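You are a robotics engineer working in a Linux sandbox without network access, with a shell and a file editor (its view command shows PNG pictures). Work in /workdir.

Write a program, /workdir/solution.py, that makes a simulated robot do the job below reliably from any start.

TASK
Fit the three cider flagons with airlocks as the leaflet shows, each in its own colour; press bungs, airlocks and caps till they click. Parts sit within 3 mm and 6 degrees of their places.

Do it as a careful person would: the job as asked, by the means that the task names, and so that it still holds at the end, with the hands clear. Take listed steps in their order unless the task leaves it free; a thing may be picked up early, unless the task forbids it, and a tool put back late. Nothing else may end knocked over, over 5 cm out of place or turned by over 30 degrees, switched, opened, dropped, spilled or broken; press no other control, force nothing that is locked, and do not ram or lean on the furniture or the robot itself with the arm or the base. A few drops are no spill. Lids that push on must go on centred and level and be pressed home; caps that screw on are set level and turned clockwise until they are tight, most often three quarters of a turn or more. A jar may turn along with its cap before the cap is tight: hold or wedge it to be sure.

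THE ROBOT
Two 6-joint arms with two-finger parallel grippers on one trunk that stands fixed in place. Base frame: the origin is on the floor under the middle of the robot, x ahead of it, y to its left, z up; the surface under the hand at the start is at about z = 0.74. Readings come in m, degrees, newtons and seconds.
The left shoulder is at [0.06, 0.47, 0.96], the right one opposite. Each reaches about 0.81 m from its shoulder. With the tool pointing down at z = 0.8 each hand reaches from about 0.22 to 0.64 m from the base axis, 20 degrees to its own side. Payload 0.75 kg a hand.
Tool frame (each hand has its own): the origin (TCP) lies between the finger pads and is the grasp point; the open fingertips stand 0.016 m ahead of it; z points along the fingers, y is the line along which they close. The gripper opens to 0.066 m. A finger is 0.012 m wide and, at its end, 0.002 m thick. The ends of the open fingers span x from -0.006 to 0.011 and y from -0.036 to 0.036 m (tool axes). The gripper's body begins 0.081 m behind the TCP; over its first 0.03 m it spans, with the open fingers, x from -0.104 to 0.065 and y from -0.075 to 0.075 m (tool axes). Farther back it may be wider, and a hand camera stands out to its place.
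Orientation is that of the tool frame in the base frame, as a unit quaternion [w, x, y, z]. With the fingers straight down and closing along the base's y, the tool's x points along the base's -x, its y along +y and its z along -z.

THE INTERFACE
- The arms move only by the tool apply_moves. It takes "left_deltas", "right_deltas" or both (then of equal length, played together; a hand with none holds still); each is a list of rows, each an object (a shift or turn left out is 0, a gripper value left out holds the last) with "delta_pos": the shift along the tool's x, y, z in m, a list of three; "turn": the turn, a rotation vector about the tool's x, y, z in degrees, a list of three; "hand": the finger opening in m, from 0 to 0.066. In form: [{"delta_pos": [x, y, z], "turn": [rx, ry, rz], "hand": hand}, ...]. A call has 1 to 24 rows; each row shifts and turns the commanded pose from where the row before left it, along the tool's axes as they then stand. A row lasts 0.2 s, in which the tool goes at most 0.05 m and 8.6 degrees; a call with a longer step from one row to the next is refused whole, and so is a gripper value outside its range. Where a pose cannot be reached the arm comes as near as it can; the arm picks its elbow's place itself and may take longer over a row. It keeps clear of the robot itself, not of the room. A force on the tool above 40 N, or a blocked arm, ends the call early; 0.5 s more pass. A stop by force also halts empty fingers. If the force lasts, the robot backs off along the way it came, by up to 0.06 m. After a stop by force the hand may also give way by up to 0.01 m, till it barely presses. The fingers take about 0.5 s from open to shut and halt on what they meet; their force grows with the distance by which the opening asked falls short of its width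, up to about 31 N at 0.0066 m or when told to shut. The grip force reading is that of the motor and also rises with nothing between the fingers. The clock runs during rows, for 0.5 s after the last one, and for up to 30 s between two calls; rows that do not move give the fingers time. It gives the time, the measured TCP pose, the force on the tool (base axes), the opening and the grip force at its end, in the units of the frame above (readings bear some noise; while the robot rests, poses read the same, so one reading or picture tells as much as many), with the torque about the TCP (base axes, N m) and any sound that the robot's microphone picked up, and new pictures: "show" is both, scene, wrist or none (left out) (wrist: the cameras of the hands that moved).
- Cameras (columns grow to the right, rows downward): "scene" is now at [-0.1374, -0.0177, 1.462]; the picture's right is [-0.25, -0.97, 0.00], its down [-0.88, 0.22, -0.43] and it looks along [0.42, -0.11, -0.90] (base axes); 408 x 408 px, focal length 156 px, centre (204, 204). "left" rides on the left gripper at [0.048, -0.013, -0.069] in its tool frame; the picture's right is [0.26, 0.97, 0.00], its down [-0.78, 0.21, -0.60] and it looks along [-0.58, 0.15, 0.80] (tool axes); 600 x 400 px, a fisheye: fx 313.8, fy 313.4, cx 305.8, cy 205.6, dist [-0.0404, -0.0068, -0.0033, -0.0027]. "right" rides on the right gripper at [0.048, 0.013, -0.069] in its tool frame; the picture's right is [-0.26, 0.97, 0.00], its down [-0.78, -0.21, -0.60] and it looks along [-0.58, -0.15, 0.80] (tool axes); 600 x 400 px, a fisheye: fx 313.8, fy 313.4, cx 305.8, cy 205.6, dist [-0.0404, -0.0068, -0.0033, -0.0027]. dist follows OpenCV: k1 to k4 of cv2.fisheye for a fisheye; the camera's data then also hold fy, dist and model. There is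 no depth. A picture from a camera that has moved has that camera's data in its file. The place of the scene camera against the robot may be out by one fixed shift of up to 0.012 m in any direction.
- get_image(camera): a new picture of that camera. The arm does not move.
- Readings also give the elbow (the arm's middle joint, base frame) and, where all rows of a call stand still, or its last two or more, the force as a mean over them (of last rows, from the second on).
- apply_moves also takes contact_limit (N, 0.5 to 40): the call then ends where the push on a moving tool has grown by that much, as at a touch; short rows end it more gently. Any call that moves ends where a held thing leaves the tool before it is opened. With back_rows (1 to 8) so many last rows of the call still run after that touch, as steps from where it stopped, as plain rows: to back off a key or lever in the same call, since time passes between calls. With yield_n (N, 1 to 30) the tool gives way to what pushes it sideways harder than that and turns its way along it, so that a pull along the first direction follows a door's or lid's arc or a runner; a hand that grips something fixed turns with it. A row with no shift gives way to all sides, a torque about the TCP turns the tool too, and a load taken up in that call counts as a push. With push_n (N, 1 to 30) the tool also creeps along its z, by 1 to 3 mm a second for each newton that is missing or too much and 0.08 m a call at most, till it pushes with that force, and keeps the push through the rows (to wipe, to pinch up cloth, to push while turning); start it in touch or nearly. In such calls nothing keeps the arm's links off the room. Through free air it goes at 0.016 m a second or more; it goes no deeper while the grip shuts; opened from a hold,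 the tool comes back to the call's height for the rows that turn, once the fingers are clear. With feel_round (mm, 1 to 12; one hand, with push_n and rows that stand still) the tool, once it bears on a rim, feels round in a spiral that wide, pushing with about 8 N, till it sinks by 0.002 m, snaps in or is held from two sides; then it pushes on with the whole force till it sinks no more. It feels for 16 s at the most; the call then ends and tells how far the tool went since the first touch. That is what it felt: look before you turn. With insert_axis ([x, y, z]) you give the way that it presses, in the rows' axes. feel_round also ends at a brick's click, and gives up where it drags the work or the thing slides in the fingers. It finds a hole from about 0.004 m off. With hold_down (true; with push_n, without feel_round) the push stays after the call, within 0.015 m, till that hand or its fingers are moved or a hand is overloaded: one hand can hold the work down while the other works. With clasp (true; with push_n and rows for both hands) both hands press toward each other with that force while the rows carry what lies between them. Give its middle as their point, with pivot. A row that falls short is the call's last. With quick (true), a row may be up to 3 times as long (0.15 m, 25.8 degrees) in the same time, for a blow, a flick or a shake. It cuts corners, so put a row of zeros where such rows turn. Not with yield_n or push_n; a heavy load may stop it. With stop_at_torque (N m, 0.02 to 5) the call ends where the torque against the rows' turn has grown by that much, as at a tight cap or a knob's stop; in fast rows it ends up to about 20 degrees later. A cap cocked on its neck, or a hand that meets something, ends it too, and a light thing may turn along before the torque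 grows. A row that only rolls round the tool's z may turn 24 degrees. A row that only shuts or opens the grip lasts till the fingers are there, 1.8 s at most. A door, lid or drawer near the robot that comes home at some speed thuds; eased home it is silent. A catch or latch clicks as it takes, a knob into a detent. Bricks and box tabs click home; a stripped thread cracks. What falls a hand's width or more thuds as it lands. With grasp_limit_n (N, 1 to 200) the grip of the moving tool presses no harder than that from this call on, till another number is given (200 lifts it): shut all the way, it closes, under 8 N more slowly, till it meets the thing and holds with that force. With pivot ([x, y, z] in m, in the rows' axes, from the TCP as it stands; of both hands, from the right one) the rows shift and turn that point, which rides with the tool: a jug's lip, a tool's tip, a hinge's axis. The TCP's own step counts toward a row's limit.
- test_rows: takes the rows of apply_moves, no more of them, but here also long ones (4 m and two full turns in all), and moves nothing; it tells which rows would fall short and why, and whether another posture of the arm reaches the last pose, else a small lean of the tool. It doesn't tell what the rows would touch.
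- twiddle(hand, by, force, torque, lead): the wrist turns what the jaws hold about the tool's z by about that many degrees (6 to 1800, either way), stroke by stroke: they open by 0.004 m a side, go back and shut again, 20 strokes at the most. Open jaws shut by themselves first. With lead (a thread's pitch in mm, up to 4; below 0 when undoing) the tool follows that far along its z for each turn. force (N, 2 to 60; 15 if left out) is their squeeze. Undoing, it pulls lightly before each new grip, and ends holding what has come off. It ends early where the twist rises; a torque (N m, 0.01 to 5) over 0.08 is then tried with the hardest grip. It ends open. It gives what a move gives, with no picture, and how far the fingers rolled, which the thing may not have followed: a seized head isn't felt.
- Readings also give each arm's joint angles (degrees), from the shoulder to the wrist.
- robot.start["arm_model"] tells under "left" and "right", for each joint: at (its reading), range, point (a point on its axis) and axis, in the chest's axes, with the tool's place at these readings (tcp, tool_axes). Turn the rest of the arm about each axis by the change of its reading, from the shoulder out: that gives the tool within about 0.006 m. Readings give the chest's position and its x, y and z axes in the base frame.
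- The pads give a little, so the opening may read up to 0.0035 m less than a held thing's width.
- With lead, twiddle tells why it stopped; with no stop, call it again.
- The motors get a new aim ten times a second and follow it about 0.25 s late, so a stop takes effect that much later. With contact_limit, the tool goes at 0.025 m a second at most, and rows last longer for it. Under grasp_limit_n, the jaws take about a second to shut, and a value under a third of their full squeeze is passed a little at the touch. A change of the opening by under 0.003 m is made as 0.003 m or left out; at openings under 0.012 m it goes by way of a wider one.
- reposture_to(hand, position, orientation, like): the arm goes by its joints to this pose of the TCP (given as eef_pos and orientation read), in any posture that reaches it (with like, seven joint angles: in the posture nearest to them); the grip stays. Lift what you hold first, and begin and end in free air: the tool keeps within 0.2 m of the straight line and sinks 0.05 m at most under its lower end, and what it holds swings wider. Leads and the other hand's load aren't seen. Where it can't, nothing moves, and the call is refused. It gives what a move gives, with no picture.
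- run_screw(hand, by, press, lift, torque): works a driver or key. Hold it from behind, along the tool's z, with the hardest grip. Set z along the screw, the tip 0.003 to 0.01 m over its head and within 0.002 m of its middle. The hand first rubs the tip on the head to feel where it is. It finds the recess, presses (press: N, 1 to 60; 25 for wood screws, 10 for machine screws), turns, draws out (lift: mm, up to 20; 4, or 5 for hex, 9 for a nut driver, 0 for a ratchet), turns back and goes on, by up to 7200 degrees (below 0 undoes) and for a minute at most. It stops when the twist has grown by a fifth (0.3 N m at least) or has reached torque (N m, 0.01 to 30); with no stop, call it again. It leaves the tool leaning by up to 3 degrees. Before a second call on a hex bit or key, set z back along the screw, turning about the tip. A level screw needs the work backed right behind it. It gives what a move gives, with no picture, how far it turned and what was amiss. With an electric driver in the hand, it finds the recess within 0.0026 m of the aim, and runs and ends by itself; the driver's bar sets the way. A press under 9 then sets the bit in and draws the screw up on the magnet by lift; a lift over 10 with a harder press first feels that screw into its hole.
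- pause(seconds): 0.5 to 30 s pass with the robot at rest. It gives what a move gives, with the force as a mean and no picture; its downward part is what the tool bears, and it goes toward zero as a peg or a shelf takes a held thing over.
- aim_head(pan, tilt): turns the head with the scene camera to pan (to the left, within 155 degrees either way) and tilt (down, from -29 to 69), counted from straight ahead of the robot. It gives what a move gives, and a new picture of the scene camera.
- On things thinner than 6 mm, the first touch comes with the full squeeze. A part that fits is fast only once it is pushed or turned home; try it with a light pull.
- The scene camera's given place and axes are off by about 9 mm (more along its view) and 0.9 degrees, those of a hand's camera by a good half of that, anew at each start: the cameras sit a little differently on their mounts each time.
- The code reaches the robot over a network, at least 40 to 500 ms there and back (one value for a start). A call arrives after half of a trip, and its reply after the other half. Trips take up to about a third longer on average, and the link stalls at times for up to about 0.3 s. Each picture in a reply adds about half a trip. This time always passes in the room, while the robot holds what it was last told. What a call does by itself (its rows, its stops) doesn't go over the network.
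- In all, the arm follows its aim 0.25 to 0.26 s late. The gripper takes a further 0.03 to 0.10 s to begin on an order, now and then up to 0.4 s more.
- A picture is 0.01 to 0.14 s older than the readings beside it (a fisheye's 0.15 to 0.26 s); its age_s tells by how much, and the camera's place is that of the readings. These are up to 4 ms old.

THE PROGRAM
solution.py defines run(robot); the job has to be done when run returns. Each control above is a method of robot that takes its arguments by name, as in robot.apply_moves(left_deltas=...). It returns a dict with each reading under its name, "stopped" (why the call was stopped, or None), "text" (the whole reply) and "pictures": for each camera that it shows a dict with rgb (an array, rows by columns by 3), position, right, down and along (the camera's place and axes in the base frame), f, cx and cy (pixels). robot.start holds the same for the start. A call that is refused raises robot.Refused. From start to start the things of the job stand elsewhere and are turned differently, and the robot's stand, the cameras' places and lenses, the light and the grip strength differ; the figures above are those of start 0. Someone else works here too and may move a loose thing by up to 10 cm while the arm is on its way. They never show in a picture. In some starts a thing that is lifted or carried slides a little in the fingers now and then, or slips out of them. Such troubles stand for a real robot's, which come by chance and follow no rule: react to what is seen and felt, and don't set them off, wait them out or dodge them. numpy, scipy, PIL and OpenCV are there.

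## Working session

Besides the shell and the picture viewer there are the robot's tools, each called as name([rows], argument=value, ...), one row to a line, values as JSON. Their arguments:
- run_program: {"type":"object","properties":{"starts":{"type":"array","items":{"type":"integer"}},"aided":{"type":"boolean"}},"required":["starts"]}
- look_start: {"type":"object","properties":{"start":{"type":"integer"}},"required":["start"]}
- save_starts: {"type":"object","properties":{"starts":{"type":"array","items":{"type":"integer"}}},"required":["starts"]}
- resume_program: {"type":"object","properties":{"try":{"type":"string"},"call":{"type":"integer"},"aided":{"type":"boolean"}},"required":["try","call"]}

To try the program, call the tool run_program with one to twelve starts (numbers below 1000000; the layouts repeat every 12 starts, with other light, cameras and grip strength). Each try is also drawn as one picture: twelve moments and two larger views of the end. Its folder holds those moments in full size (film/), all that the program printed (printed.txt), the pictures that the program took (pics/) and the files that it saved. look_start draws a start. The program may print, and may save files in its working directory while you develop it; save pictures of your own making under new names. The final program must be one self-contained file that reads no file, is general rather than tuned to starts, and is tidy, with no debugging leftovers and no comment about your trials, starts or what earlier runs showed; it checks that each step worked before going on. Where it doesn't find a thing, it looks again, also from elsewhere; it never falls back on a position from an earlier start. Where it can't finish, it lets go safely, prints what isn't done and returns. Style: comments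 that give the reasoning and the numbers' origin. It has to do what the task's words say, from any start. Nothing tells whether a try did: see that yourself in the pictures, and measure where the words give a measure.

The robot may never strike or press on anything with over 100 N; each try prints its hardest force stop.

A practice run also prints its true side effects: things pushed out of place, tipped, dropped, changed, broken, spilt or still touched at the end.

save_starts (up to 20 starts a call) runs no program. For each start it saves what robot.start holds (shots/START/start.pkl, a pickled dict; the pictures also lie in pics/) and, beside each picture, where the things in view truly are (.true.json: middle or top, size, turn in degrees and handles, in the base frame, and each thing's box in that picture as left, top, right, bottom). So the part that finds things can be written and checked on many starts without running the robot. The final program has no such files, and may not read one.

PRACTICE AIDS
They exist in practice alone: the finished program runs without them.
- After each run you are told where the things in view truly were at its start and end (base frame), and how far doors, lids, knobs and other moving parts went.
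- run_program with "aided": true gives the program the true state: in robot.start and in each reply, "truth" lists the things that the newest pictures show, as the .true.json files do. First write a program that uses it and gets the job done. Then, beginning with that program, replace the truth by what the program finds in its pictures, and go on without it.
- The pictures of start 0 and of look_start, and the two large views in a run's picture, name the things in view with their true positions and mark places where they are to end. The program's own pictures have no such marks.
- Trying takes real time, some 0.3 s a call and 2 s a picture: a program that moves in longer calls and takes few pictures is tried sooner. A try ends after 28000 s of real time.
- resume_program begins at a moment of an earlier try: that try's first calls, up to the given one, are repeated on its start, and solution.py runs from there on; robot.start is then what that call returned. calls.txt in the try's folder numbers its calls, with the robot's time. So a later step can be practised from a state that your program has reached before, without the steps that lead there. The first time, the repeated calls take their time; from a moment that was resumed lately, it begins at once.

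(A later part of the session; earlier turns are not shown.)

```bash
cd /workdir; cat src/00_head.py src/10_arm.py src/20_shapes.py
```

```text
import contextlib
import copy
import itertools
from collections import namedtuple

import cv2
import numpy as np
from scipy.spatial import ConvexHull
from scipy.spatial.transform import Rotation

MM = 0.001
UP = np.array([0.0, 0.0, 1.0])
TABLE = 0.74


def unit(v):
    return v / np.maximum(np.linalg.norm(v, axis=-1, keepdims=True), 1e-12)


def norm(v):
    return np.linalg.norm(v, axis=-1)


def ramp(x, zero, one):
    return np.clip((x - zero) / (one - zero), 0, 1)


def wrap(deg):
    return (deg + 180.0) % 360.0 - 180.0


def spin(axis, deg):
    """Rotation(s) about the base axis 0, 1 or 2; deg may be an array."""
    a = np.radians(np.asarray(deg, float))
    i, j = (axis + 1) % 3, (axis + 2) % 3
    R = np.zeros(a.shape + (3, 3))
    R[..., axis, axis] = 1
    R[..., i, i] = R[..., j, j] = np.cos(a)
    R[..., j, i] = np.sin(a)
    R[..., i, j] = -np.sin(a)
    return R


def turn_by(rotvec):
    return Rotation.from_rotvec(rotvec).as_matrix()


def turn_of(R):
    return Rotation.from_matrix(R).as_rotvec()


def angle(a, b):
    return np.degrees(np.arccos(np.clip(np.sum(unit(a) * unit(b), -1), -1, 1)))


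def heading(deg):
    return spin(2, deg)[..., 0]


def bearing(v):
    return np.degrees(np.arctan2(v[..., 1], v[..., 0]))


def frame_of(axis):
    """Any axes whose z is the given one."""
    z = unit(axis)
    x = unit(np.cross([0.0, 1.0, 0.0] if abs(z[1]) < 0.8 else [1.0, 0.0, 0.0], z))
    return np.column_stack([x, np.cross(z, x), z])


def attitude(yaw, lean):
    """Tool axes with a level closing line: fingers down, then leaning toward the heading yaw.
    With a positive lean the hand camera is on the under side."""
    return spin(2, yaw) @ spin(1, -np.asarray(lean, float)) @ np.diag([-1.0, 1.0, -1.0])


# ---------------------------------------------------------------- the arms
# Link lengths as robot.start["arm_model"] gives them.
UPPER = np.array([0.06, 0.0, 0.3])
FORE, HAND = 0.3, 0.1997
LOW = np.array([-172, -100, 20, -172, 8, -173])
HIGH = np.array([172, 69.5, 170, 172, 123, 173])
# Degrees that each joint gives per N m, from pressing on the table.
GIVE = np.array([0.2, 0.22, 0.22, 0.48, 0.48, 0.48])
TOUCH = np.zeros(3)     # the load for a move that may meet something, but is not to push


class Setback(Exception):
    """Something went otherwise than planned; the job goes on after a fresh look."""


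def links(shoulder, q):
    """Elbow, wrist, TCP, tool axes and the six joint axes for joint angles q (..., 6)."""
    R1 = spin(2, q[..., 0])
    R2 = R1 @ spin(1, q[..., 1])
    R3 = R2 @ spin(1, q[..., 2] - 90)
    R4 = R3 @ spin(0, q[..., 3])
    R5 = R4 @ spin(1, q[..., 4])
    R6 = R5 @ spin(0, q[..., 5])
    elbow = shoulder + R2 @ UPPER
    wrist = elbow + FORE * R3[..., 0]
    axes = np.stack([R1[..., 2], R1[..., 1], R1[..., 1], R3[..., 0], R4[..., 1], R5[..., 0]], -2)
    return elbow, wrist, wrist + HAND * R6[..., 0], R6 @ spin(1, 90), axes


def joints_for(shoulder, p, R, flip=1):
    """Closed-form inverse of links, elbow up; NaN where the wrist is out of reach."""
    w = p - HAND * R[..., 2] - shoulder
    d, upper = norm(w), norm(UPPER)
    crook = np.degrees(np.arctan2(UPPER[0], UPPER[2]))
    with np.errstate(invalid='ignore'):
        rise = np.arctan2(w[..., 2], norm(w[..., :2])) + np.arccos((upper**2 + d * d - FORE**2) / (2 * upper * d))
        bend = np.pi - np.arccos((upper**2 + FORE**2 - d * d) / (2 * upper * FORE))
    q1, q2, q3 = bearing(w), 90 - np.degrees(rise) - crook, np.degrees(bend) + crook
    M = np.swapaxes(spin(2, q1) @ spin(1, q2 + q3 - 90), -1, -2) @ R @ spin(1, -90)
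    wrist = [np.arctan2(flip * M[..., 1, 0], -flip * M[..., 2, 0]), flip * np.arccos(np.clip(M[..., 0, 0], -1, 1)),
             np.arctan2(flip * M[..., 0, 1], flip * M[..., 0, 2])]
    return np.stack([q1, q2, q3] + [np.degrees(a) for a in wrist], -1)


class Arm:
    """One arm, steered by its joints: the rows are differences along a joint path."""

    def __init__(self, link, name):
        self.link, self.name = link, name
        self.side = 1 if name == 'right' else -1
        self.shoulder = np.array([0.06, -0.47 * self.side, 0.96])
        self.error = np.zeros(12)   # joint zeros (rad), then shift (m) and turn (rad) of the stand
        camera, (tcp, R) = link.state['pictures'][name], self.pose()
        self.lens = R.T @ (camera['position'] - tcp)
        self.lens_axes = turn_by(turn_of(R.T @ np.column_stack([camera[k] for k in ('right', 'down', 'along')])))
        self.aim, self.adrift = self.q, True
        self.slack = np.zeros((2, 6))
        self.shunned = []           # postures in which something has just gone wrong

    def read(self, what):
        return self.link.state[self.name + '_' + what]

    @property
    def q(self):
        """The joint readings (steps of 0.1 degrees), sharpened by the finer TCP reading."""
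        a = self.read('joint angles')
        q = np.array([self.side * a[0], a[1], a[3], self.side * a[4], a[5], self.side * a[6]], float)
        J = self.jacobian(q)[:3]
        miss = np.array(self.read('eef_pos')) - links(self.shoulder, q)[2]
        return q + np.degrees(J.T @ np.linalg.solve(J @ J.T + 0.03**2 * np.eye(3), miss))

    def jacobian(self, q, point=None):
        elbow, wrist, tcp, _, axes = links(self.shoulder, q)
        centres = np.array([self.shoulder, self.shoulder, elbow, wrist, wrist, wrist])
        return np.vstack([np.cross(axes, (tcp if point is None else point) - centres).T, axes.T])

    def frame(self, q=None):
        """Elbow, wrist, TCP and tool axes where they truly are, by the calibration."""
        q = self.q if q is None else q
        elbow, wrist, tcp, R, _ = links(np.zeros(3), q + np.degrees(self.error[:6]))
        B, at = turn_by(self.error[9:]), self.shoulder + self.error[6:9]
        return elbow @ B.T + at, wrist @ B.T + at, tcp @ B.T + at, B @ R

    def pose(self, q=None):
        return self.frame(q)[2:]

    def solve(self, p, R, flip=1):
        B, at = turn_by(self.error[9:]), self.shoulder + self.error[6:9]
        return joints_for(np.zeros(3), (p - at) @ B, B.T @ R, flip) - np.degrees(self.error[:6])

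    def lag(self, q):
        """Reading minus aim at rest, after a joint has gone forward (row 0) or back (row 1).
        Friction holds each joint within this band; the shoulder's widens with the reach."""
        reach = norm(links(self.shoulder, q)[1][:2] - self.shoulder[:2])
        return np.array([[-0.15, 0.1, -0.15, -0.15, -0.05, -0.2],
                         [0.15, 0.8 + 3.6 * reach, 0.75, 0.15, 0.5, 0.2]]) + self.slack

    def rows(self, path, stride=0.04):
        rows = []
        for goal in path:
            start = self.aim
            tcp, R = links(self.shoulder, np.linspace(start, goal, 9))[2:4]
            swing = np.degrees(norm(turn_of(np.swapaxes(R[:-1], 1, 2) @ R[1:]))).max()
            count = int(8 * max(norm(np.diff(tcp, axis=0)).max() / stride, swing / 7.5,
                                np.abs(goal - start).max() / 8 / 9)) + 1
            tcp, R = links(self.shoulder, np.linspace(start, goal, count + 1))[2:4]
            for i in range(count):
                rows.append({'delta_pos': (R[i].T @ (tcp[i + 1] - tcp[i])).tolist(),
                             'turn': np.degrees(turn_of(R[i].T @ R[i + 1])).tolist()})
            self.aim = np.array(goal, float)
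        return rows

    def play(self, rows, **options):
        """The rows, 24 to a call. Whatever cuts a call short also resets the commanded pose."""
        for i in range(0, len(rows), 24):
            reply = self.link.call('apply_moves', **{self.name + '_deltas': rows[i:i + 24]}, **options)
            if reply['stopped'] or 'out of reach' in reply['text']:
                self.aim, self.adrift = self.q, True
            if reply['stopped']:
                raise Setback(reply['stopped'])
        return reply

    def sync(self):
        """Rows are relative. In free air, one absolute move to where the arm is makes its aim known."""
        if self.adrift:
            q = self.q - self.lag(self.q).mean(0)
            tcp, R = links(self.shoulder, q)[2:4]
            x, y, z, w = Rotation.from_matrix(R).as_quat().tolist()
            like = [self.side * q[0], q[1], 0, q[2], self.side * q[3], q[4], self.side * q[5]]
            with contextlib.suppress(self.link.robot.Refused):
                self.link.call('reposture_to', hand=self.name, position=tcp.tolist(), orientation=[w, x, y, z],
                               like=[float(a) for a in like])
                self.aim, self.adrift = q, False

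    def bend(self, force):
        """How far each joint's aim has to lead for the TCP to push with this force (N)."""
        return GIVE * (self.jacobian(self.q)[:3].T @ force)

    def follow(self, path, stride=0.04, load=None):
        """Go through these joint readings. A moving joint's aim leads by its friction; a joint that
        is to stay is aimed at the middle of its band, where the aim's jitter can't stir it. load is the
        force to push with where the hand may touch something; misses in free air correct the bands."""
        at, aims, lead = self.q, [], 0 if load is None else self.bend(load)
        for goal in path:
            band = self.lag(goal)
            way = np.where(np.abs(goal - at) > 0.05, np.sign(goal - at), 0)
            aims.append(goal - band.mean(0) - way * (band[0] - band[1]) / 2 + lead)
            at = np.where(way != 0, goal, at)
        self.play(self.rows(aims, stride) + [{}])
        if load is None and not self.adrift:
            self.slack += (self.q - at).clip(-1, 1) * (0.3 * (way != 0) + 0.07 * np.array([way > 0, way < 0]))

    def go(self, places, R, load=None):
        """Take the TCP slowly through these places; gives by how much it misses the last."""
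        path = self.solve(np.reshape(places, (-1, 3)), R)
        if not ((path >= LOW) & (path <= HIGH)).all():
            raise Setback('a place is out of reach')
        self.follow(path, 0.02, load)
        miss = self.pose()[0] - np.reshape(places, (-1, 3))[-1]
        if self.adrift and norm(miss) > 5 * MM:
            raise Setback('the arm fell short')
        return miss

    def settle(self, places, R, within=0.8 * MM):
        """Each move ends some tenths of a millimetre off by chance, so the last is made again if need be."""
        miss = self.go(places, R)
        for _ in range(4):
            if norm(miss) > within:
                miss = self.go(np.reshape(places, (-1, 3))[-1], R)
                if norm(miss) > 7 * MM:
                    raise Setback('something is in the way')
        return miss

    def sink(self, z):
        """Lower the TCP onto something near the shoulder's height, by that joint alone. It then has its
        friction behind it and the other joints are held by theirs, so that a push goes straight down."""
        q = self.q
        q[1] += np.degrees((z - self.pose()[0][2]) / self.jacobian(q)[2, 1])
        self.follow([q], 0.02, TOUCH)

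    def ease(self):
        """Take the push off: the arm is soft, and would spring through what it leans on."""
        self.follow([self.q])

    def push(self, force):
        self.play(self.rows([self.aim + self.bend(force)]) + [{}, {}])

    @property
    def force(self):
        return np.array(self.link.state.get(self.name + '_mean force', self.read('ft_force')))

    def grip(self, width, limit=200):
        self.play([{'hand': float(width)}, {}], grasp_limit_n=limit)
        return self.read('width')

    def look(self):
        return View(self, self.play([{}], show='wrist')['pictures'][self.name])


class Link:
    """The robot, with its newest readings. For each flagon it counts the snaps heard while the
    hands were at work on it, and the pops with which a joint comes apart again."""

    def __init__(self, robot):
        self.robot, self.state, self.flagon = robot, robot.start, 0
        self.snaps, self.pops = [0] * 3, [0] * 3

    def call(self, name, **arguments):
        self.state = getattr(self.robot, name)(**arguments)
        heard = str(self.state.get('heard'))
        self.snaps[self.flagon] += heard.count('snap')
        self.pops[self.flagon] += heard.count('pop')
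        return self.state


# ---------------------------------------------------------------- shapes
class Solid:
    """A body of revolution about z, from its outline: (radius, height) in mm, counter-clockwise.
    creases lists the corners that show as a line even where both of their faces are in view;
    cuts lists those where only the model ends."""

    def __init__(self, outline, creases=(), cuts=()):
        self.corners, self.creases, self.cuts = np.array(outline, float) * MM, creases, cuts
        self.ends = np.roll(self.corners, -1, 0)
        self.normals = unit((self.ends - self.corners)[:, ::-1] * [1, -1])
        self.faces = np.flatnonzero(self.corners[:, 0] + self.ends[:, 0] > 0)

    def cast(self, eye, rays):
        """How far each unit ray from the eye goes till it meets the solid, and on which face."""
        a, b = self.corners[self.faces], self.ends[self.faces]
        flat = a[:, 1] == b[:, 1]
        dz = rays[:, 2:] + 1e-12
        dd, ed, ee = (rays[:, :2] ** 2).sum(1)[:, None], rays[:, :2] @ eye[:2, None], eye[:2] @ eye[:2]
        t = (a[:, 1] - eye[2]) / dz
        rr = ee + 2 * t * ed + t * t * dd
        far = np.where(flat & (t > 0) & ((rr - a[:, 0] ** 2) * (rr - b[:, 0] ** 2) <= 0), t, np.inf)
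        slope = (b[:, 0] - a[:, 0]) / (b[:, 1] - a[:, 1] + flat)
        r = a[:, 0] + slope * (eye[2] - a[:, 1])
        A, B = dd - (slope * dz) ** 2 + 1e-15, ed - r * slope * dz
        square = B * B - A * (ee - r * r)
        for sign in (-1, 1):
            t = (sign * np.sqrt(np.abs(square)) - B) / A
            z = eye[2] + t * dz
            far = np.where(~flat & (square > 0) & (t > 0) & (t < far) & ((z - a[:, 1]) * (z - b[:, 1]) <= 0), t, far)
        return far.min(1), self.faces[far.argmin(1)]

    def outline(self, eye, step):
        """Points a step apart on the lines that the eye could see: rims, creases and the flanks'
        horizons. Gives the points, their tangents, their normals and whether they bound the body."""
        away, toward = max(norm(eye[:2]), 1e-6), np.arctan2(eye[1], eye[0])
        rows = []
        for i in np.flatnonzero(self.corners[:, 0] > 0):
            (r, z), before, after = self.corners[i], self.normals[i - 1], self.normals[i]
            count = int(np.clip(2 * np.pi * r / step, 10, 72))
            phi = (np.arange(count) + 0.5) * 2 * np.pi / count
            one, two = (n[0] * (away * np.cos(phi) - r) + n[1] * (eye[2] - z) > 0 for n in (before, after))
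            rim = (one != two) & (before[0] * after[1] > before[1] * after[0])
            keep = (rim & (i not in self.cuts)) | (one & two & (i in self.creases))
            # A top that is seen at a flat angle mirrors the light, so its paint ends short of its far rim.
            pale = np.where(one, before[1], after[1]) * (eye[2] - z < 0.55 * norm(eye - z * UP)) > 0.9
            rows.append(np.c_[phi, np.tile([r, z, 0, 0, 1, *unit(before + after)], (count, 1)), rim & ~pale][keep])
        for a, b, n in zip(self.corners, self.ends, self.normals):
            cosine = (a[0] - n[1] * (eye[2] - a[1]) / n[0]) / away if n[0] > 0 else 1
            count = int(min(norm(b - a) / step + 0.5, 20)) * (abs(cosine) < 1)
            rows += [[[sign * np.arccos(cosine), *(a + (b - a) * (k + 0.5) / count), *unit(b - a), 0, *n, 1]]
                     for sign in (-1, 1) for k in range(count)]
        phi, r, z, out, up, around, n_out, n_up, bound = np.concatenate(rows).T
        c, s = np.cos(phi + toward), np.sin(phi + toward)
        return (np.c_[r * c, r * s, z], np.c_[out * c - around * s, out * s + around * c, up],
                np.c_[n_out * c, n_out * s, n_up], bound > 0)


# The parts about their middles, as they stand on the flagon, and the flagon about its mouth.
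# All were measured in hand-camera pictures.
SOLIDS = {
    'ring': Solid([(19.5, -4.5), (21, -6), (28, -6), (28, 6), (21, 6), (19.5, 4.5)], (3, 5)),
    'bung': Solid([(4.7, -13), (10.5, -13), (12, -11.5), (12, 1), (18, 1), (18, 13), (6.2, 13), (4.7, 11.5)], (5, 7)),
    'airlock': Solid([(0, -35), (2.8, -35), (4.3, -33.5), (4.3, -17), (8, -17), (8, -11), (17, -5), (17, 1),
                      (5, 1), (5, 31), (0, 31)], (6, 7)),
    'chamber': Solid([(14.6, 1), (17, 1), (17, 35), (14.6, 35)], (2,)),
    'bell': Solid([(0, 19.5), (9.3, 19.5), (9.3, -21.5), (11, -21.5), (11, 19.5), (9, 21.5), (0, 21.5)], (4, 5)),
    'cap': Solid([(0, 9.5), (17.5, 9.5), (17.5, -11.5), (20.7, -11.5), (20.7, 9.5), (19.2, 11.5), (0, 11.5)], (5,)),
    'flagon': Solid([(0, -100), (45.3, -100), (45.3, -62), (44.5, -53), (37.8, -43), (30, -35), (18, -29),
                     (18, 0), (13.9, 0), (12.4, -1.5), (12.4, -45), (0, -45)], (7, 9), (1,))}
COLOURS = ('red', 'green', 'purple')
MOUTH, PITCH = TABLE + 0.14, 0.11

# A piece is a solid with its paint, at a place in the axes of the rigid body that it is part of.
# One without paint only hides others.
Piece = namedtuple('Piece', 'solid paint at')


def pieces_of(kind, colour, at=np.zeros(3)):
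    return [Piece(SOLIDS[kind], colour, at)] + [Piece(SOLIDS['chamber'], 'clear', at)] * (kind == 'airlock')


# A finger as cross-sections (z, x from, x to, y from, y to) in mm of the tool frame, with y counted
# outward from the pad; taken from its outline in the hand camera.
FINGER = np.array([[16, -2.5, 7.3, 0, 1.9], [-15, -14, 13.5, 3, 15.4], [-30, -20, 18, 4.5, 22],
                   [-55, -35, 24, 7, 33], [-75, -35, 15, 0, 33]]) * MM


def section(row):
    z, x0, x1, y0, y1 = row
    return [[x, y, z] for x in (x0, x1) for y in (y0, y1)]


FINGER_PLANES = [ConvexHull(section(a) + section(b)).equations for a, b in zip(FINGER, FINGER[1:])]
```

```bash
cd /workdir; cat src/30_view.py
```

```text
# ---------------------------------------------------------------- pictures
class View:
    """A picture of a hand camera, placed by the arm's present calibration."""

    def __init__(self, arm, picture):
        self.arm, self.q, self.width = arm, arm.q, arm.read('width')
        self.f, self.centre = np.array([picture['f'], picture['fy']]), np.array([picture['cx'], picture['cy']])
        self.dist = picture['dist']
        self.place()
        # The fingers are a neutral grey, so their colour is the cast of the light and the camera.
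        rgb = cv2.GaussianBlur(picture['rgb'].astype(np.float32) / 255, (0, 0), 0.6)
        uv = np.stack(np.mgrid[0:rgb.shape[1]:8, 0:rgb.shape[0]:8], -1)
        grey = self.sample(rgb, uv)[self.behind_fingers(self.eye + 0.2 * self.rays(uv), -2 * MM) & (norm(uv - self.centre) < 0.9 * self.f[0])]
        cast = np.median((grey + 0.001) / (grey.mean(1)[:, None] + 0.001), 0)
        self.rgb = np.minimum(rgb / cast, 1)
        hue, self.tint, self.light = cv2.split(cv2.cvtColor(cv2.GaussianBlur(self.rgb, (0, 0), 0.6), cv2.COLOR_RGB2HSV))
        lit = ramp(self.light * self.tint, 0.025, 0.05)
        # Per paint: its hue, the half widths of full and of no trust, and the least saturation.
        bands = {'red': (-2, 11, 17, 0.25), 'green': (125, 25, 40, 0.17), 'purple': (272, 22, 35, 0.17),
                 'brown': (27, 12, 20, 0.22)}
        self.paint = {name: ramp(np.abs(wrap(hue - mid)), none, full) * ramp(self.tint, pale, pale + 0.15) * lit
                      for name, (mid, full, none, pale) in bands.items()}

    def place(self, q=None):
        self.tcp, self.tool = self.arm.pose(self.q if q is None else q)
        self.eye, self.axes = self.tcp + self.tool @ self.arm.lens, self.tool @ self.arm.lens_axes

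    def bend(self, theta):
        return theta * np.polyval(list(self.dist[::-1]) + [1], theta * theta)

    def project(self, points):
        X = (points - self.eye) @ self.axes
        r = norm(X[..., :2]) + 1e-12
        return self.centre + self.f * X[..., :2] * (self.bend(np.minimum(np.arctan2(r, X[..., 2]), 1.35)) / r)[..., None]

    def rays(self, uv):
        x = (uv - self.centre) / self.f
        theta = r = norm(x) + 1e-12
        for _ in range(6):
            theta = np.minimum(theta * r / self.bend(theta), 1.35)
        return np.concatenate([x * (np.sin(theta) / r)[..., None], np.cos(theta)[..., None]], -1) @ self.axes.T

    def on_level(self, uv, z):
        ray = self.rays(uv)
        return self.eye + ray * ((z - self.eye[2]) / np.minimum(ray[..., 2], -0.05))[..., None]

    @staticmethod
    def sample(image, uv):
        """The image at a two-dimensional array of pixel positions."""
        return cv2.remap(image, uv.astype(np.float32), None, cv2.INTER_LINEAR, borderMode=cv2.BORDER_REPLICATE)

    def inside(self, uv, border=4):
        """The fisheye's image circle ends at about 0.96 focal lengths."""
        size = np.array(self.light.shape[::-1])
        return ((uv > border) & (uv < size - 1 - border)).all(-1) & (norm((uv - self.centre) / self.f) < 0.96)

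    def behind_fingers(self, points, pad=1.0 * MM):
        hidden = np.zeros(points.shape[:-1], bool)
        for side, planes in itertools.product((-1, 1), FINGER_PLANES):
            a, b = ((p * [1, side, 1] - [0, self.width / 2, 0]) @ planes[:, :3].T + planes[:, 3] - pad
                    for p in (self.arm.lens, (points - self.tcp) @ self.tool))
            cut = a / np.where(a == b, 1e-12, a - b)
            enter = np.where(a > 0, np.where(b > 0, 2, cut), 0).max(-1)
            hidden |= enter < np.where((a <= 0) & (b > 0), cut, 1).min(-1)
        return hidden

    def shows(self, points, border=4):
        return self.inside(self.project(points), border) & ~self.behind_fingers(points)

    def depths(self, pieces, pos, R, rays):
        """For each piece of a rigid body, how far the rays go till they meet it."""
        back = np.linalg.inv(R).T
        return np.array([p.solid.cast((self.eye - pos) @ back - p.at, rays @ back)[0] for p in pieces])

    def outline(self, pieces, pos, R, others=()):
        """The visible outline of a rigid body: points, their pixels, the outward pixel directions,
        the piece of each, and whether its paint ends there. others are bodies that may hide it."""
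        found = []
        for i, piece in enumerate(pieces):
            eye = np.linalg.solve(R, self.eye - pos) - piece.at
            if piece.paint:
                P, T, N, bound = piece.solid.outline(eye, 2.5 * norm(eye) / self.f[0])
                found.append(np.c_[(P + piece.at) @ R.T + pos, T @ R.T, N @ R.T, bound, np.full(len(P), i)])
        found = np.concatenate(found)
        found = found[self.shows(found[:, :3])]
        P, T, N, bound, owner = found[:, :3], found[:, 3:6], found[:, 6:9], found[:, 9] > 0, found[:, 10].astype(int)
        beside = P + 0.15 * MM * N - self.eye
        paints = np.array([str(p.paint) for p in pieces] + [str(p.paint) for body in others for p in body[0]])
        depth = np.concatenate([self.depths(*body, unit(beside)) for body in [(pieces, pos, R), *others]])
        before, clear = depth < norm(beside) - 0.3 * MM, (paints == 'clear')[:, None]
        alike = np.isfinite(depth) & (paints[:, None] == paints[owner])
        bound &= ~(before & clear).any(0) & ~alike.any(0)
        uv = self.project(P)
        across = unit(self.project(P + 1e-4 * T) - uv)[:, ::-1] * [1, -1]
        across *= np.where(((self.project(P + 1e-4 * N) - uv) * across).sum(1) < 0, -1, 1)[:, None]
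        seen = ~(before & ~clear).any(0)
        return P[seen], uv[seen], across[seen], owner[seen], bound[seen]

    def edges(self, uv, across, reach, paints):
        """The distance in pixels from each point to the likeliest edge within reach, NaN for none.
        Where a paint is named, the edge has to be one at which that paint ends."""
        steps = np.arange(-reach - 3, reach + 3.01, 0.5)
        lines = uv[:, None] + steps[:, None] * across[:, None]
        rgb = self.sample(self.rgb, lines)
        slope, steps = norm(rgb[:, 7:-5] - rgb[:, 5:-7]), steps[6:-6]
        score = np.sqrt(slope) * np.exp(-(steps / reach) ** 2)
        for name in set(paints) & set(COLOURS):
            share = self.sample(self.paint[name], lines[paints == name])
            score[paints == name] *= ramp(share[:, 2:-10] - share[:, 10:-2], 0.3, 0.8)
        peak = (slope[:, 1:-1] >= slope[:, :-2]) & (slope[:, 1:-1] >= slope[:, 2:]) & (slope[:, 1:-1] > 0.018)
        score = score[:, 1:-1] * peak
        i, j = np.arange(len(uv)), score.argmax(1) + 1
        left, top, right = slope[i, j - 1], slope[i, j], slope[i, j + 1]
        return np.where(score.max(1) > 0, steps[j] + 0.25 * (left - right) / np.minimum(left - 2 * top + right, -1e-6), np.nan)


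Fit = namedtuple('Fit', 'pos R spread quality count')


def finest(fits):
    """The first fit began at the expected pose and wins a near tie. One that has slid
    out of sight with all but a short arc is no better for matching that arc well."""
    most = max(f.count for f in fits) + 1
    return max(fits, key=lambda f: f.quality * (f.count / most) ** 0.3 + 0.02 * (f is fits[0]))


def doubt(shift, turn, axes=np.eye(3)):
    """Covariance of a pose from its spreads along (mm) and about (degrees) the given axes."""
    both = np.kron(np.eye(2), axes)
    return both @ np.diag(np.r_[np.ones(3) * shift * MM, np.ones(3) * np.radians(turn)] ** 2) @ both.T


def fit(view, pieces, pos, R, prior, reaches=(10, 6, 4, 2, 2), others=(), nudge=np.zeros(6)):
    """Move a rigid body till its outline lies on the picture's edges. quality is the share of the
    outline that found an edge within a pixel; a clear piece's faint lines don't count toward it."""
    start, trust = (pos, R), np.linalg.inv(prior)
    pos, R = pos + nudge[:3], turn_by(nudge[3:]) @ R
    for reach in reaches:
        P, uv, across, owner, bound = view.outline(pieces, pos, R, others)
        if len(P) < 12:
            return Fit(*start, prior, 0.0, 0)
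        paints = np.array([str(p.paint) for p in pieces])[owner]
        off = view.edges(uv, across, reach, np.where(bound, paints, ''))
        G = np.stack([((view.project(P + 1e-4 * e) - uv) * across).sum(1) / 1e-4 for e in np.eye(3)], 1)
        J = np.c_[G, np.cross(P - pos, G)]
        weight, off = np.isfinite(off) * np.where(bound & (paints != 'clear'), 2.0, 1.0), np.nan_to_num(off)
        home, step = np.r_[start[0] - pos, turn_of(start[1] @ np.linalg.inv(R))], np.zeros(6)
        for scale in (reach, reach / 2, max(reach / 4, 0.5)):
            w = weight / (1 + ((off - J @ step) / scale) ** 2) ** 2
            spread = np.linalg.inv(J.T @ (J * w[:, None]) + trust)
            step = spread @ (J.T @ (w * off) + trust @ home)
        pos, R = pos + step[:3], turn_by(step[3:]) @ R
    good, counts = (weight > 0) & (np.abs(off - J @ step) < 1), paints != 'clear'
    return Fit(pos, R, spread, good[counts].sum() / max(counts.sum(), 12), int(good.sum()))


def measure(view, body, prior, others=()):
    """The best of several fits, since rims a few millimetres apart look alike. They start where the
    outline meets most contrast, on a grid along the three ways in which the prior moves it farthest."""
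    P, uv, across = view.outline(*body, others)[:3]
    if len(P) < 12:
        return Fit(*body[1:], prior, 0.0, 0)
    P, uv, across = (a[::len(P) // 150 + 1] for a in (P, uv, across))
    root = np.linalg.cholesky(prior)
    flow = np.stack([view.project(P + (n[:3] + np.cross(n[3:], P - body[1])) / 100) - uv for n in root.T], -1) * 100
    _, pixels, ways = np.linalg.svd((flow * across[..., None]).sum(1) / np.sqrt(len(P)), full_matrices=False)
    grid = np.array(list(itertools.product(*(np.arange(-n, n + 1) * 2.6 / max(n, 1) for n in np.minimum(2 * pixels[:3], 16).astype(int)))))
    grid = grid[norm(grid) < 3]
    at = uv + np.einsum('nij,gj->gni', flow, grid @ ways[:3])
    contrast = norm(view.sample(view.rgb, at + 1.5 * across) - view.sample(view.rgb, at - 1.5 * across))
    score, starts = ramp(contrast, 0.01, 0.1).mean(1) - 0.004 * norm(grid) ** 2, [np.zeros(3)]
    for _ in range(3):
        starts.append(grid[score.argmax()])
        score[norm((grid - starts[-1]) * pixels[:3]) < 3] = -1
    return finest([fit(view, *body, prior, (6, 4, 3, 2, 2), others, root @ (start @ ways[:3])) for start in starts])


# Straight edges of a finger that its camera sees (mm; y outward from the pad), with the stretch of
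# each that is free of corners. The first two face the gap and show only from within it.
FINGER_EDGES = [((-2.5, 0, 16), (-19.1, 4.5, -30), 0.08, 1.0, 24), ((7.3, 0, 16), (-2.5, 0, 16), 0.25, 0.8, 5),
                ((13.5, 15.4, -15), (7.3, 1.9, 16), 0.0, 0.88, 20)]


def locate_camera(arm, views):
    """Where the camera truly sits on the hand, from the dark fingers at more than one opening."""
    given, given_axes = arm.lens, arm.lens_axes

    def pixels(view, x, points):
        arm.lens, arm.lens_axes = given + x[:3], turn_by(x[3:]) @ given_axes
        view.place()
        return view.project(points @ view.tool.T + view.tcp)

    def lines(x, margin):
        for view, side in itertools.product(views, (-1, 1)):
            unseen = side * (given[1] + x[1]) > view.width / 2 - margin
            for a, b, low, high, count in FINGER_EDGES[2 * unseen:]:
                points = (a + np.linspace(low, high, count)[:, None] * np.subtract(b, a)) * MM
                points = (points + [0, view.width / 2, 0]) * [1, side, 1]
                uv = pixels(view, x, points)
                yield view, points, uv, -side * unit(np.gradient(uv, axis=0))[:, ::-1] * [1, -1]

    # First try every shift out to four times the stated error, for the one with the most contrast.
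    shifts = np.array(list(itertools.product(np.arange(-18, 19, 2) * MM, repeat=3)))
    x, contrast = np.zeros(6), 0
    for view, points, _, across in lines(x, 10 * MM):
        uv = pixels(view, x, points - shifts[:, None])
        contrast += (view.sample(view.light, uv + 6 * across) - view.sample(view.light, uv - 6 * across)).sum(1)
    x[:3] = shifts[contrast.argmax()]
    trust = np.linalg.inv(doubt(5, 0.35))
    for reach in (10, 8, 6, 4, 3, 2):
        J, misses = [], []
        for view, points, uv, across in lines(x, 4 * MM):
            off = view.edges(uv, across, reach, np.full(len(uv), ''))
            beside = uv + across * (np.nan_to_num(off) + np.array([[2], [-2]]))[..., None]
            outer, inner = view.sample(view.light, beside)
            ok = np.isfinite(off) & view.inside(uv) & (outer > inner + 0.06)
            J.append(np.stack([((pixels(view, x + 1e-5 * e, points) - uv) * across).sum(1)[ok] for e in np.eye(6)], 1) / 1e-5)
            misses.append(off[ok])
        J, misses = np.concatenate(J), np.concatenate(misses)
        w = 0.3 / (1 + (3 * misses / reach) ** 2)
        x = x + np.linalg.solve(J.T @ (J * w[:, None]) + trust, J.T @ (w * misses) - trust @ x)
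    for view in views:
        pixels(view, x, np.zeros(3))
    return np.mean(np.abs(misses) < 1)
```

```bash
cd /workdir; cat src/40_find.py
```

```text
# ---------------------------------------------------------------- finding things
# The tilts of its axis (degrees from upright) at which a part can rest; the first is the usual one.
RESTS = {'ring': (0, 90), 'bung': (0, 180, 90, 60), 'airlock': (90, 180), 'bell': (0, 180, 90), 'cap': (0, 180, 90)}
Sighting = namedtuple('Sighting', 'kind colour pos axis score view')


def corners_of(kind):
    return np.concatenate([p.solid.corners for p in pieces_of(kind, None)])


def underside(kind, axis):
    """How far a part reaches below its middle."""
    return (corners_of(kind) @ [norm(axis[:2]), -axis[2]]).max()


def whiteness(view):
    """How much brighter than the table round it each colourless pixel is, from 0 to 1."""
    light = cv2.resize(view.light, None, fx=0.25, fy=0.25, interpolation=cv2.INTER_AREA)
    grey = np.float32((cv2.resize(view.tint, light.shape[::-1]) < 0.3) & (light > 0.5 * np.median(light[:35])))
    size = int(np.clip(0.1 * view.f[0] / 4 / (view.eye[2] - TABLE), 15, 61)) | 1
    filler = cv2.GaussianBlur(light * grey, (0, 0), size / 3) / (cv2.GaussianBlur(grey, (0, 0), size / 3) + 1e-6)
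    table = cv2.medianBlur(np.uint8(255 * np.where(grey > 0, light, filler)), size)
    table = cv2.resize(np.float32(table) / 255, view.light.shape[::-1])
    return ramp(view.light / (table + 0.02), 1.05, 1.17) * ramp(view.tint, 0.3, 0.2)


class Patch:
    """The piece of a picture round one blob, against which guesses at what it is are scored."""

    def __init__(self, view, colour, blob, share, others):
        self.view, self.colour, self.others = view, colour, others
        rows, columns = np.nonzero(blob)
        self.middle = np.array([columns.mean(), rows.mean()])
        half = 0.05 * view.f[0] / norm(view.on_level(self.middle, TABLE + 0.015) - view.eye)
        uv = self.middle + np.stack(np.meshgrid(*[np.linspace(-half, half, 44)] * 2), -1)
        near = cv2.dilate(np.uint8(blob), np.ones((5, 5)))
        shade = view.sample(share * near * np.minimum(view.light / np.percentile(view.light[blob], 75), 1), uv)
        rays = view.rays(uv).reshape(-1, 3)
        ends = view.on_level(uv, TABLE + 0.03).reshape(-1, 3)
        free = view.shows(ends, 1)
        for body in others:
            free &= view.depths(*body, rays).min(0) > norm(ends - view.eye)
        self.uv, self.rays, self.shade = uv.reshape(-1, 2)[free], rays[free], shade.ravel()[free]

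    def drawn(self, pieces, pos, R):
        """The body's shade by light from above, with its hollows dark; NaN behind clear plastic."""
        solid, eye, rays = pieces[0].solid, (self.view.eye - pos) @ R, self.rays @ R
        far, face = solid.cast(eye, rays)
        hit = np.isfinite(far)
        out, up = solid.normals[face].T
        rise = out * (unit((eye + rays * np.where(hit, far, 0)[:, None])[:, :2]) @ R[2, :2]) + up * R[2, 2]
        hollow = (out < -0.5) | ((up < -0.5) & (solid.corners[face, 1] > 5 * MM))
        shade = hit * np.where(hollow, 0.45, 0.7 + 0.3 * rise)
        for piece in pieces[1:]:
            shade[piece.solid.cast(eye, rays)[0] < far] = np.nan
        return shade

    def likeness(self, shade):
        return np.nansum(np.minimum(shade, self.shade)) / (np.nansum(np.maximum(shade, self.shade)) + 1e-6)

    def guess(self, kind, axis):
        """The part at rest with this axis, shifted till it covers the blob."""
        pieces, R, z = pieces_of(kind, self.colour), frame_of(axis), TABLE + underside(kind, axis)
        aim = self.middle
        for _ in range(2):
            shade = np.nan_to_num(self.drawn(pieces, self.view.on_level(aim, z), R))
            if shade.sum() > 0 and self.shade.sum() > 0:
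                aim = aim + self.shade @ self.uv / self.shade.sum() - shade @ self.uv / shade.sum()
        pos = self.view.on_level(aim, z)
        return self.likeness(self.drawn(pieces, pos, R)), kind, pos, R

    def identify(self, kinds, any_rest, slack):
        """The best reading of the blob. slack is how far out the camera's place may be, in mm."""
        best = Sighting(None, None, None, None, 0.0, self.view)
        for kind in kinds:
            for tilt in RESTS[kind][:None if any_rest else 1]:
                lying = tilt % 180 != 0
                guesses = [self.guess(kind, spin(2, yaw) @ spin(1, tilt) @ UP) for yaw in range(0, 360, 30 if lying else 360)]
                for like, _, pos, R in sorted(guesses, key=lambda g: -g[0])[:2]:
                    if like > 0.25:
                        pieces = pieces_of(kind, self.colour)
                        prior = doubt([10 + slack, 10 + slack, slack], [slack / 2, slack / 2, 15 if lying else 1])
                        reach = 2 + 0.005 * self.view.f[0] / norm(pos - self.view.eye)
                        found = fit(self.view, pieces, pos, R, prior, (reach, reach * 0.7, 3, 2), self.others)
                        score = self.likeness(self.drawn(pieces, found.pos, found.R)) * (0.5 + found.quality / 2)
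                        if found.count > 15 and score > best.score:
                            best = Sighting(kind, self.colour, found.pos, found.R[:, 2], score, self.view)
        return best


def scan(view, wanted, where, others=(), any_rest=False, slack=2.0):
    """Sightings of parts on the table. wanted maps each colour to the kinds that are looked for;
    where tells for a place on the table whether to look there."""
    found = []
    for colour, kinds in wanted.items():
        share = whiteness(view) if colour == 'white' else view.paint[colour]
        mask = cv2.morphologyEx(np.uint8(share > 0.5), cv2.MORPH_OPEN, np.ones((3, 3)))
        count, labels, boxes, middles = cv2.connectedComponentsWithStats(mask)
        for i in range(1, count):
            pos = view.on_level(middles[i], TABLE + 0.015)
            area = boxes[i, cv2.CC_STAT_AREA] * (norm(pos - view.eye) / view.f[0] / MM) ** 2
            if 150 < area < 3200 and norm(pos - view.eye) < 0.65 and view.inside(middles[i]) and where(pos):
                found.append(Patch(view, colour, labels == i, share, others).identify(kinds, any_rest, slack))
    return [s for s in found if s.score > 0.45]


def clusters(sightings):
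    """Sightings grouped by what and where they are, the best borne out first."""
    groups = []
    for s in sorted(sightings, key=lambda s: -s.score):
        group = next((g for g in groups if g[0][:2] == s[:2] and norm(g[0].pos - s.pos) < 0.02), None)
        groups.append([s]) if group is None else group.append(s)
    return sorted(groups, key=lambda g: -sum((s.score - 0.4) ** 2 for s in g))


class Bearings:
    """Self-calibration. The joints' zeros and the arms' stands are chosen so that all pictures agree
    on where each landmark is, and put it at its known height. Lengths of the residuals are in units
    of what is left unexplained: about 1 mm and 0.2 degrees across the view, 2 % along it."""
    SPREAD = np.r_[np.radians([1, 1, 1, 3, 3, 3]), [8 * MM] * 3, [0.005] * 3]

    def __init__(self, arms):
        self.arms, self.marks, self.seen = arms, {}, []

    def add(self, view, name, pos, z):
        self.marks.setdefault(name, np.r_[pos[:2], z])
        self.seen.append((view.arm, view.q, name, (pos - view.eye) @ view.axes))

    def solve(self, scales=(2,), anchor=0.01):
        names, arms = list(self.marks), self.arms
        marks = np.array([self.marks[n] for n in names])
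        owner, index = (np.array(c) for c in zip(*[(arms.index(s[0]), names.index(s[2])) for s in self.seen]))
        joints, seen = np.array([s[1] for s in self.seen]), np.array([s[3] for s in self.seen])
        ray, far = unit(seen), norm(seen)[:, None]

        def residuals(errors, marks):
            r = np.zeros(seen.shape)
            for k, arm in enumerate(arms):
                arm.error = errors[k]
                tcp, R = arm.pose(joints[owner == k])
                r[owner == k] = (np.einsum('ni,nij->nj', marks[index[owner == k]] - tcp, R) - arm.lens) @ arm.lens_axes
            along = ((r - seen) * ray).sum(1)[:, None] * ray
            return (r - seen - along) / (MM + 0.0035 * far) + along / (MM + 0.02 * far)

        errors, home = np.array([a.error for a in arms]), marks.copy()
        trust = np.r_[np.tile(self.SPREAD, 2), np.full(2 * len(names), anchor)] ** -2
        for scale in scales:
            r = residuals(errors, marks)
            J = np.zeros((len(r), 3, len(trust)))
            for i, e in enumerate(np.eye(12)):
                J[np.arange(len(r)), :, 12 * owner + i] = (residuals(errors + 1e-6 * e, marks) - r) / 1e-6
            for i, e in enumerate(np.eye(3)[:2]):
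                J[np.arange(len(r)), :, 24 + 2 * index + i] = (residuals(errors, marks + 1e-6 * e) - r) / 1e-6
            J, w = J.reshape(r.size, -1), np.repeat(1 / (1 + (norm(r) / scale) ** 2), 3)
            state = np.r_[errors.ravel(), (marks - home)[:, :2].ravel()]
            step = -np.linalg.solve(J.T @ (J * w[:, None]) + np.diag(trust), J.T @ (w * r.ravel()) + trust * state)
            errors = errors + step[:24].reshape(2, 12)
            marks[:, :2] += step[24:].reshape(-1, 2)
        self.marks = dict(zip(names, marks))
        return np.median(norm(residuals(errors, marks)))


class Grid:
    """Cells on the table, as far as the arms can reach."""

    def __init__(self, cell):
        self.cell, self.corner = cell, np.array([0.0, -1.05])
        self.xy = self.corner + np.stack(np.mgrid[0:1.1:cell, 0:2.1:cell], -1)

    def index(self, points):
        i = np.clip(np.rint((points[..., :2] - self.corner) / self.cell).astype(int), 0, np.array(self.xy.shape[:2]) - 1)
        return i[..., 0], i[..., 1]

    def gather(self, views, z, image):
        """The mean, over the views that show it, of each cell's value at height z in image(view)."""
        points = np.dstack([self.xy, np.full(self.xy.shape[:2], z)])
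        total, count = 0.0, 0.0
        for view in views:
            uv = view.project(points)
            coarse = np.stack(np.meshgrid(*[np.arange(0.0, n, 4) for n in view.light.shape[::-1]]), -1)
            open_ = np.float32(view.shows(view.eye + 0.3 * view.rays(coarse), 1))
            weight = (view.sample(open_, uv / 4) > 0.99) * view.inside(uv) * ramp(norm(points - view.eye), 0.7, 0.45)
            total, count = total + weight * view.sample(np.float32(image(view)), uv), count + weight
        return np.float32(total / (count + 0.3))

    def response(self, image, pattern, size, yaw):
        """At each cell, the image's mean where pattern(x, y) is above zero less its mean where below."""
        offsets = np.stack(np.mgrid[-size:size + 1e-6:self.cell, -size:size + 1e-6:self.cell], -1)
        kernel = pattern(*np.moveaxis(offsets @ spin(2, yaw)[:2, :2], -1, 0))
        kernel = np.where(kernel > 0, kernel / kernel[kernel > 0].sum(), kernel / -kernel[kernel < 0].sum())
        return cv2.filter2D(image, -1, np.float32(kernel), borderType=cv2.BORDER_CONSTANT)

    def match(self, image, pattern, size, yaws):
        """The place and yaw at which the pattern fits the image best, and its score."""
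        scores = np.array([self.response(image, pattern, size, yaw) for yaw in yaws])
        k, i, j = np.unravel_index(scores.argmax(), scores.shape)
        return self.xy[i, j], yaws[k], float(scores[k, i, j])


def band(x, y, inner, outer):
    return 1.0 * (np.hypot(x, y) >= inner) * (np.hypot(x, y) < outer)


def find_necks(views, grid, ringed):
    """The middle neck and the row's yaw, from three marks a pitch apart: the coloured rings, whose
    tops are 0.016 m under the mouths, or else the mouths, as dark discs in brown rims. The score
    is that of the faintest mark, since two alone leave it open which is the middle one."""
    def dark_in_brown(view):
        level = np.log(view.light + 0.02)
        return cv2.GaussianBlur(view.paint['brown'], (0, 0), 3) * ramp(cv2.GaussianBlur(level, (0, 0), 10) - level, 0.1, 0.6)
    if ringed:
        image = grid.gather(views, MOUTH - 0.016, lambda view: sum(view.paint[c] for c in COLOURS))
        marks = grid.response(image, lambda x, y: band(x, y, 0.02, 0.028) - band(x, y, 0.033, 0.04), 0.04, 0)
    else:
        image = grid.gather(views, MOUTH, dark_in_brown)
        marks = grid.response(image, lambda x, y: band(x, y, 0, 0.01) - band(x, y, 0.015, 0.022), 0.024, 0)
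    middles, yaws = grid.xy[marks > marks.max() / 3], np.arange(-90, 90, 2)
    score = np.minimum.reduce([marks[grid.index(middles[:, None] + k * PITCH * heading(yaws + 90)[:, :2])] for k in (-1, 0, 1)])
    i, j = np.unravel_index(score.argmax(), score.shape)
    return middles[i], yaws[j], score[i, j]


def find_stand(views, grid, carrier):
    """The wooden airlock stand, 0.19 by 0.06 m, with table round it."""
    wood = grid.gather(views, TABLE + 0.026, lambda v: v.paint['brown'])
    wood[carrier] = 0.3

    def pattern(x, y):
        out = np.maximum(np.abs(x) - 0.03, np.abs(y) - 0.095)
        return (out < 0) * 1.0 - ((out > 0.008) & (out < 0.03))
    return grid.match(wood, pattern, 0.14, range(-90, 90, 3))


def find_table(views, grid):
    """The bare table's cells, and the foot of the leaflet: a straight edge, 0.42 m long, behind
    which the ground looks warmer than the table without being wood."""
    def warmth(view):
        warm = (view.rgb[..., 0] - view.rgb[..., 2]) / (view.light + 0.05)
        return warm - np.median(warm[:150][(view.light[:150] > 0.2) & (view.tint[:150] < 0.25)])
    paper = grid.gather(views, TABLE, lambda v: ramp(warmth(v), 0.03, 0.08) * ramp(v.tint, 0.3, 0.22))
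    bare = grid.gather(views, TABLE, lambda v: ramp(warmth(v), 0.08, 0.03) * ramp(v.tint, 0.35, 0.28))

    def pattern(x, y):
        return np.sign(x) * ((np.abs(x) < 0.04) & (np.abs(y) < 0.21))
    return bare, grid.match(paper, pattern, 0.22, range(-40, 41, 2))


def read_stripes(views, mouths):
    """Each flagon's colour, from the stripe round its label, 0.07 m above the table."""
    normals, votes = heading(np.arange(0, 360, 10)), np.zeros((3, 3))
    for view, k, z in itertools.product(views, range(3), (0.066, 0.07, 0.074)):
        points = np.r_[mouths[k][:2], TABLE + z] + 0.044 * normals
        seen = view.shows(points) & ((unit(view.eye - points) * normals).sum(1) > 0.3)
        votes[k] += [view.sample(view.paint[c], view.project(points)[None])[0] @ seen for c in COLOURS]
    order = max(itertools.permutations(range(3)), key=lambda order: votes[range(3), order].sum())
    return [COLOURS[i] for i in order]
```

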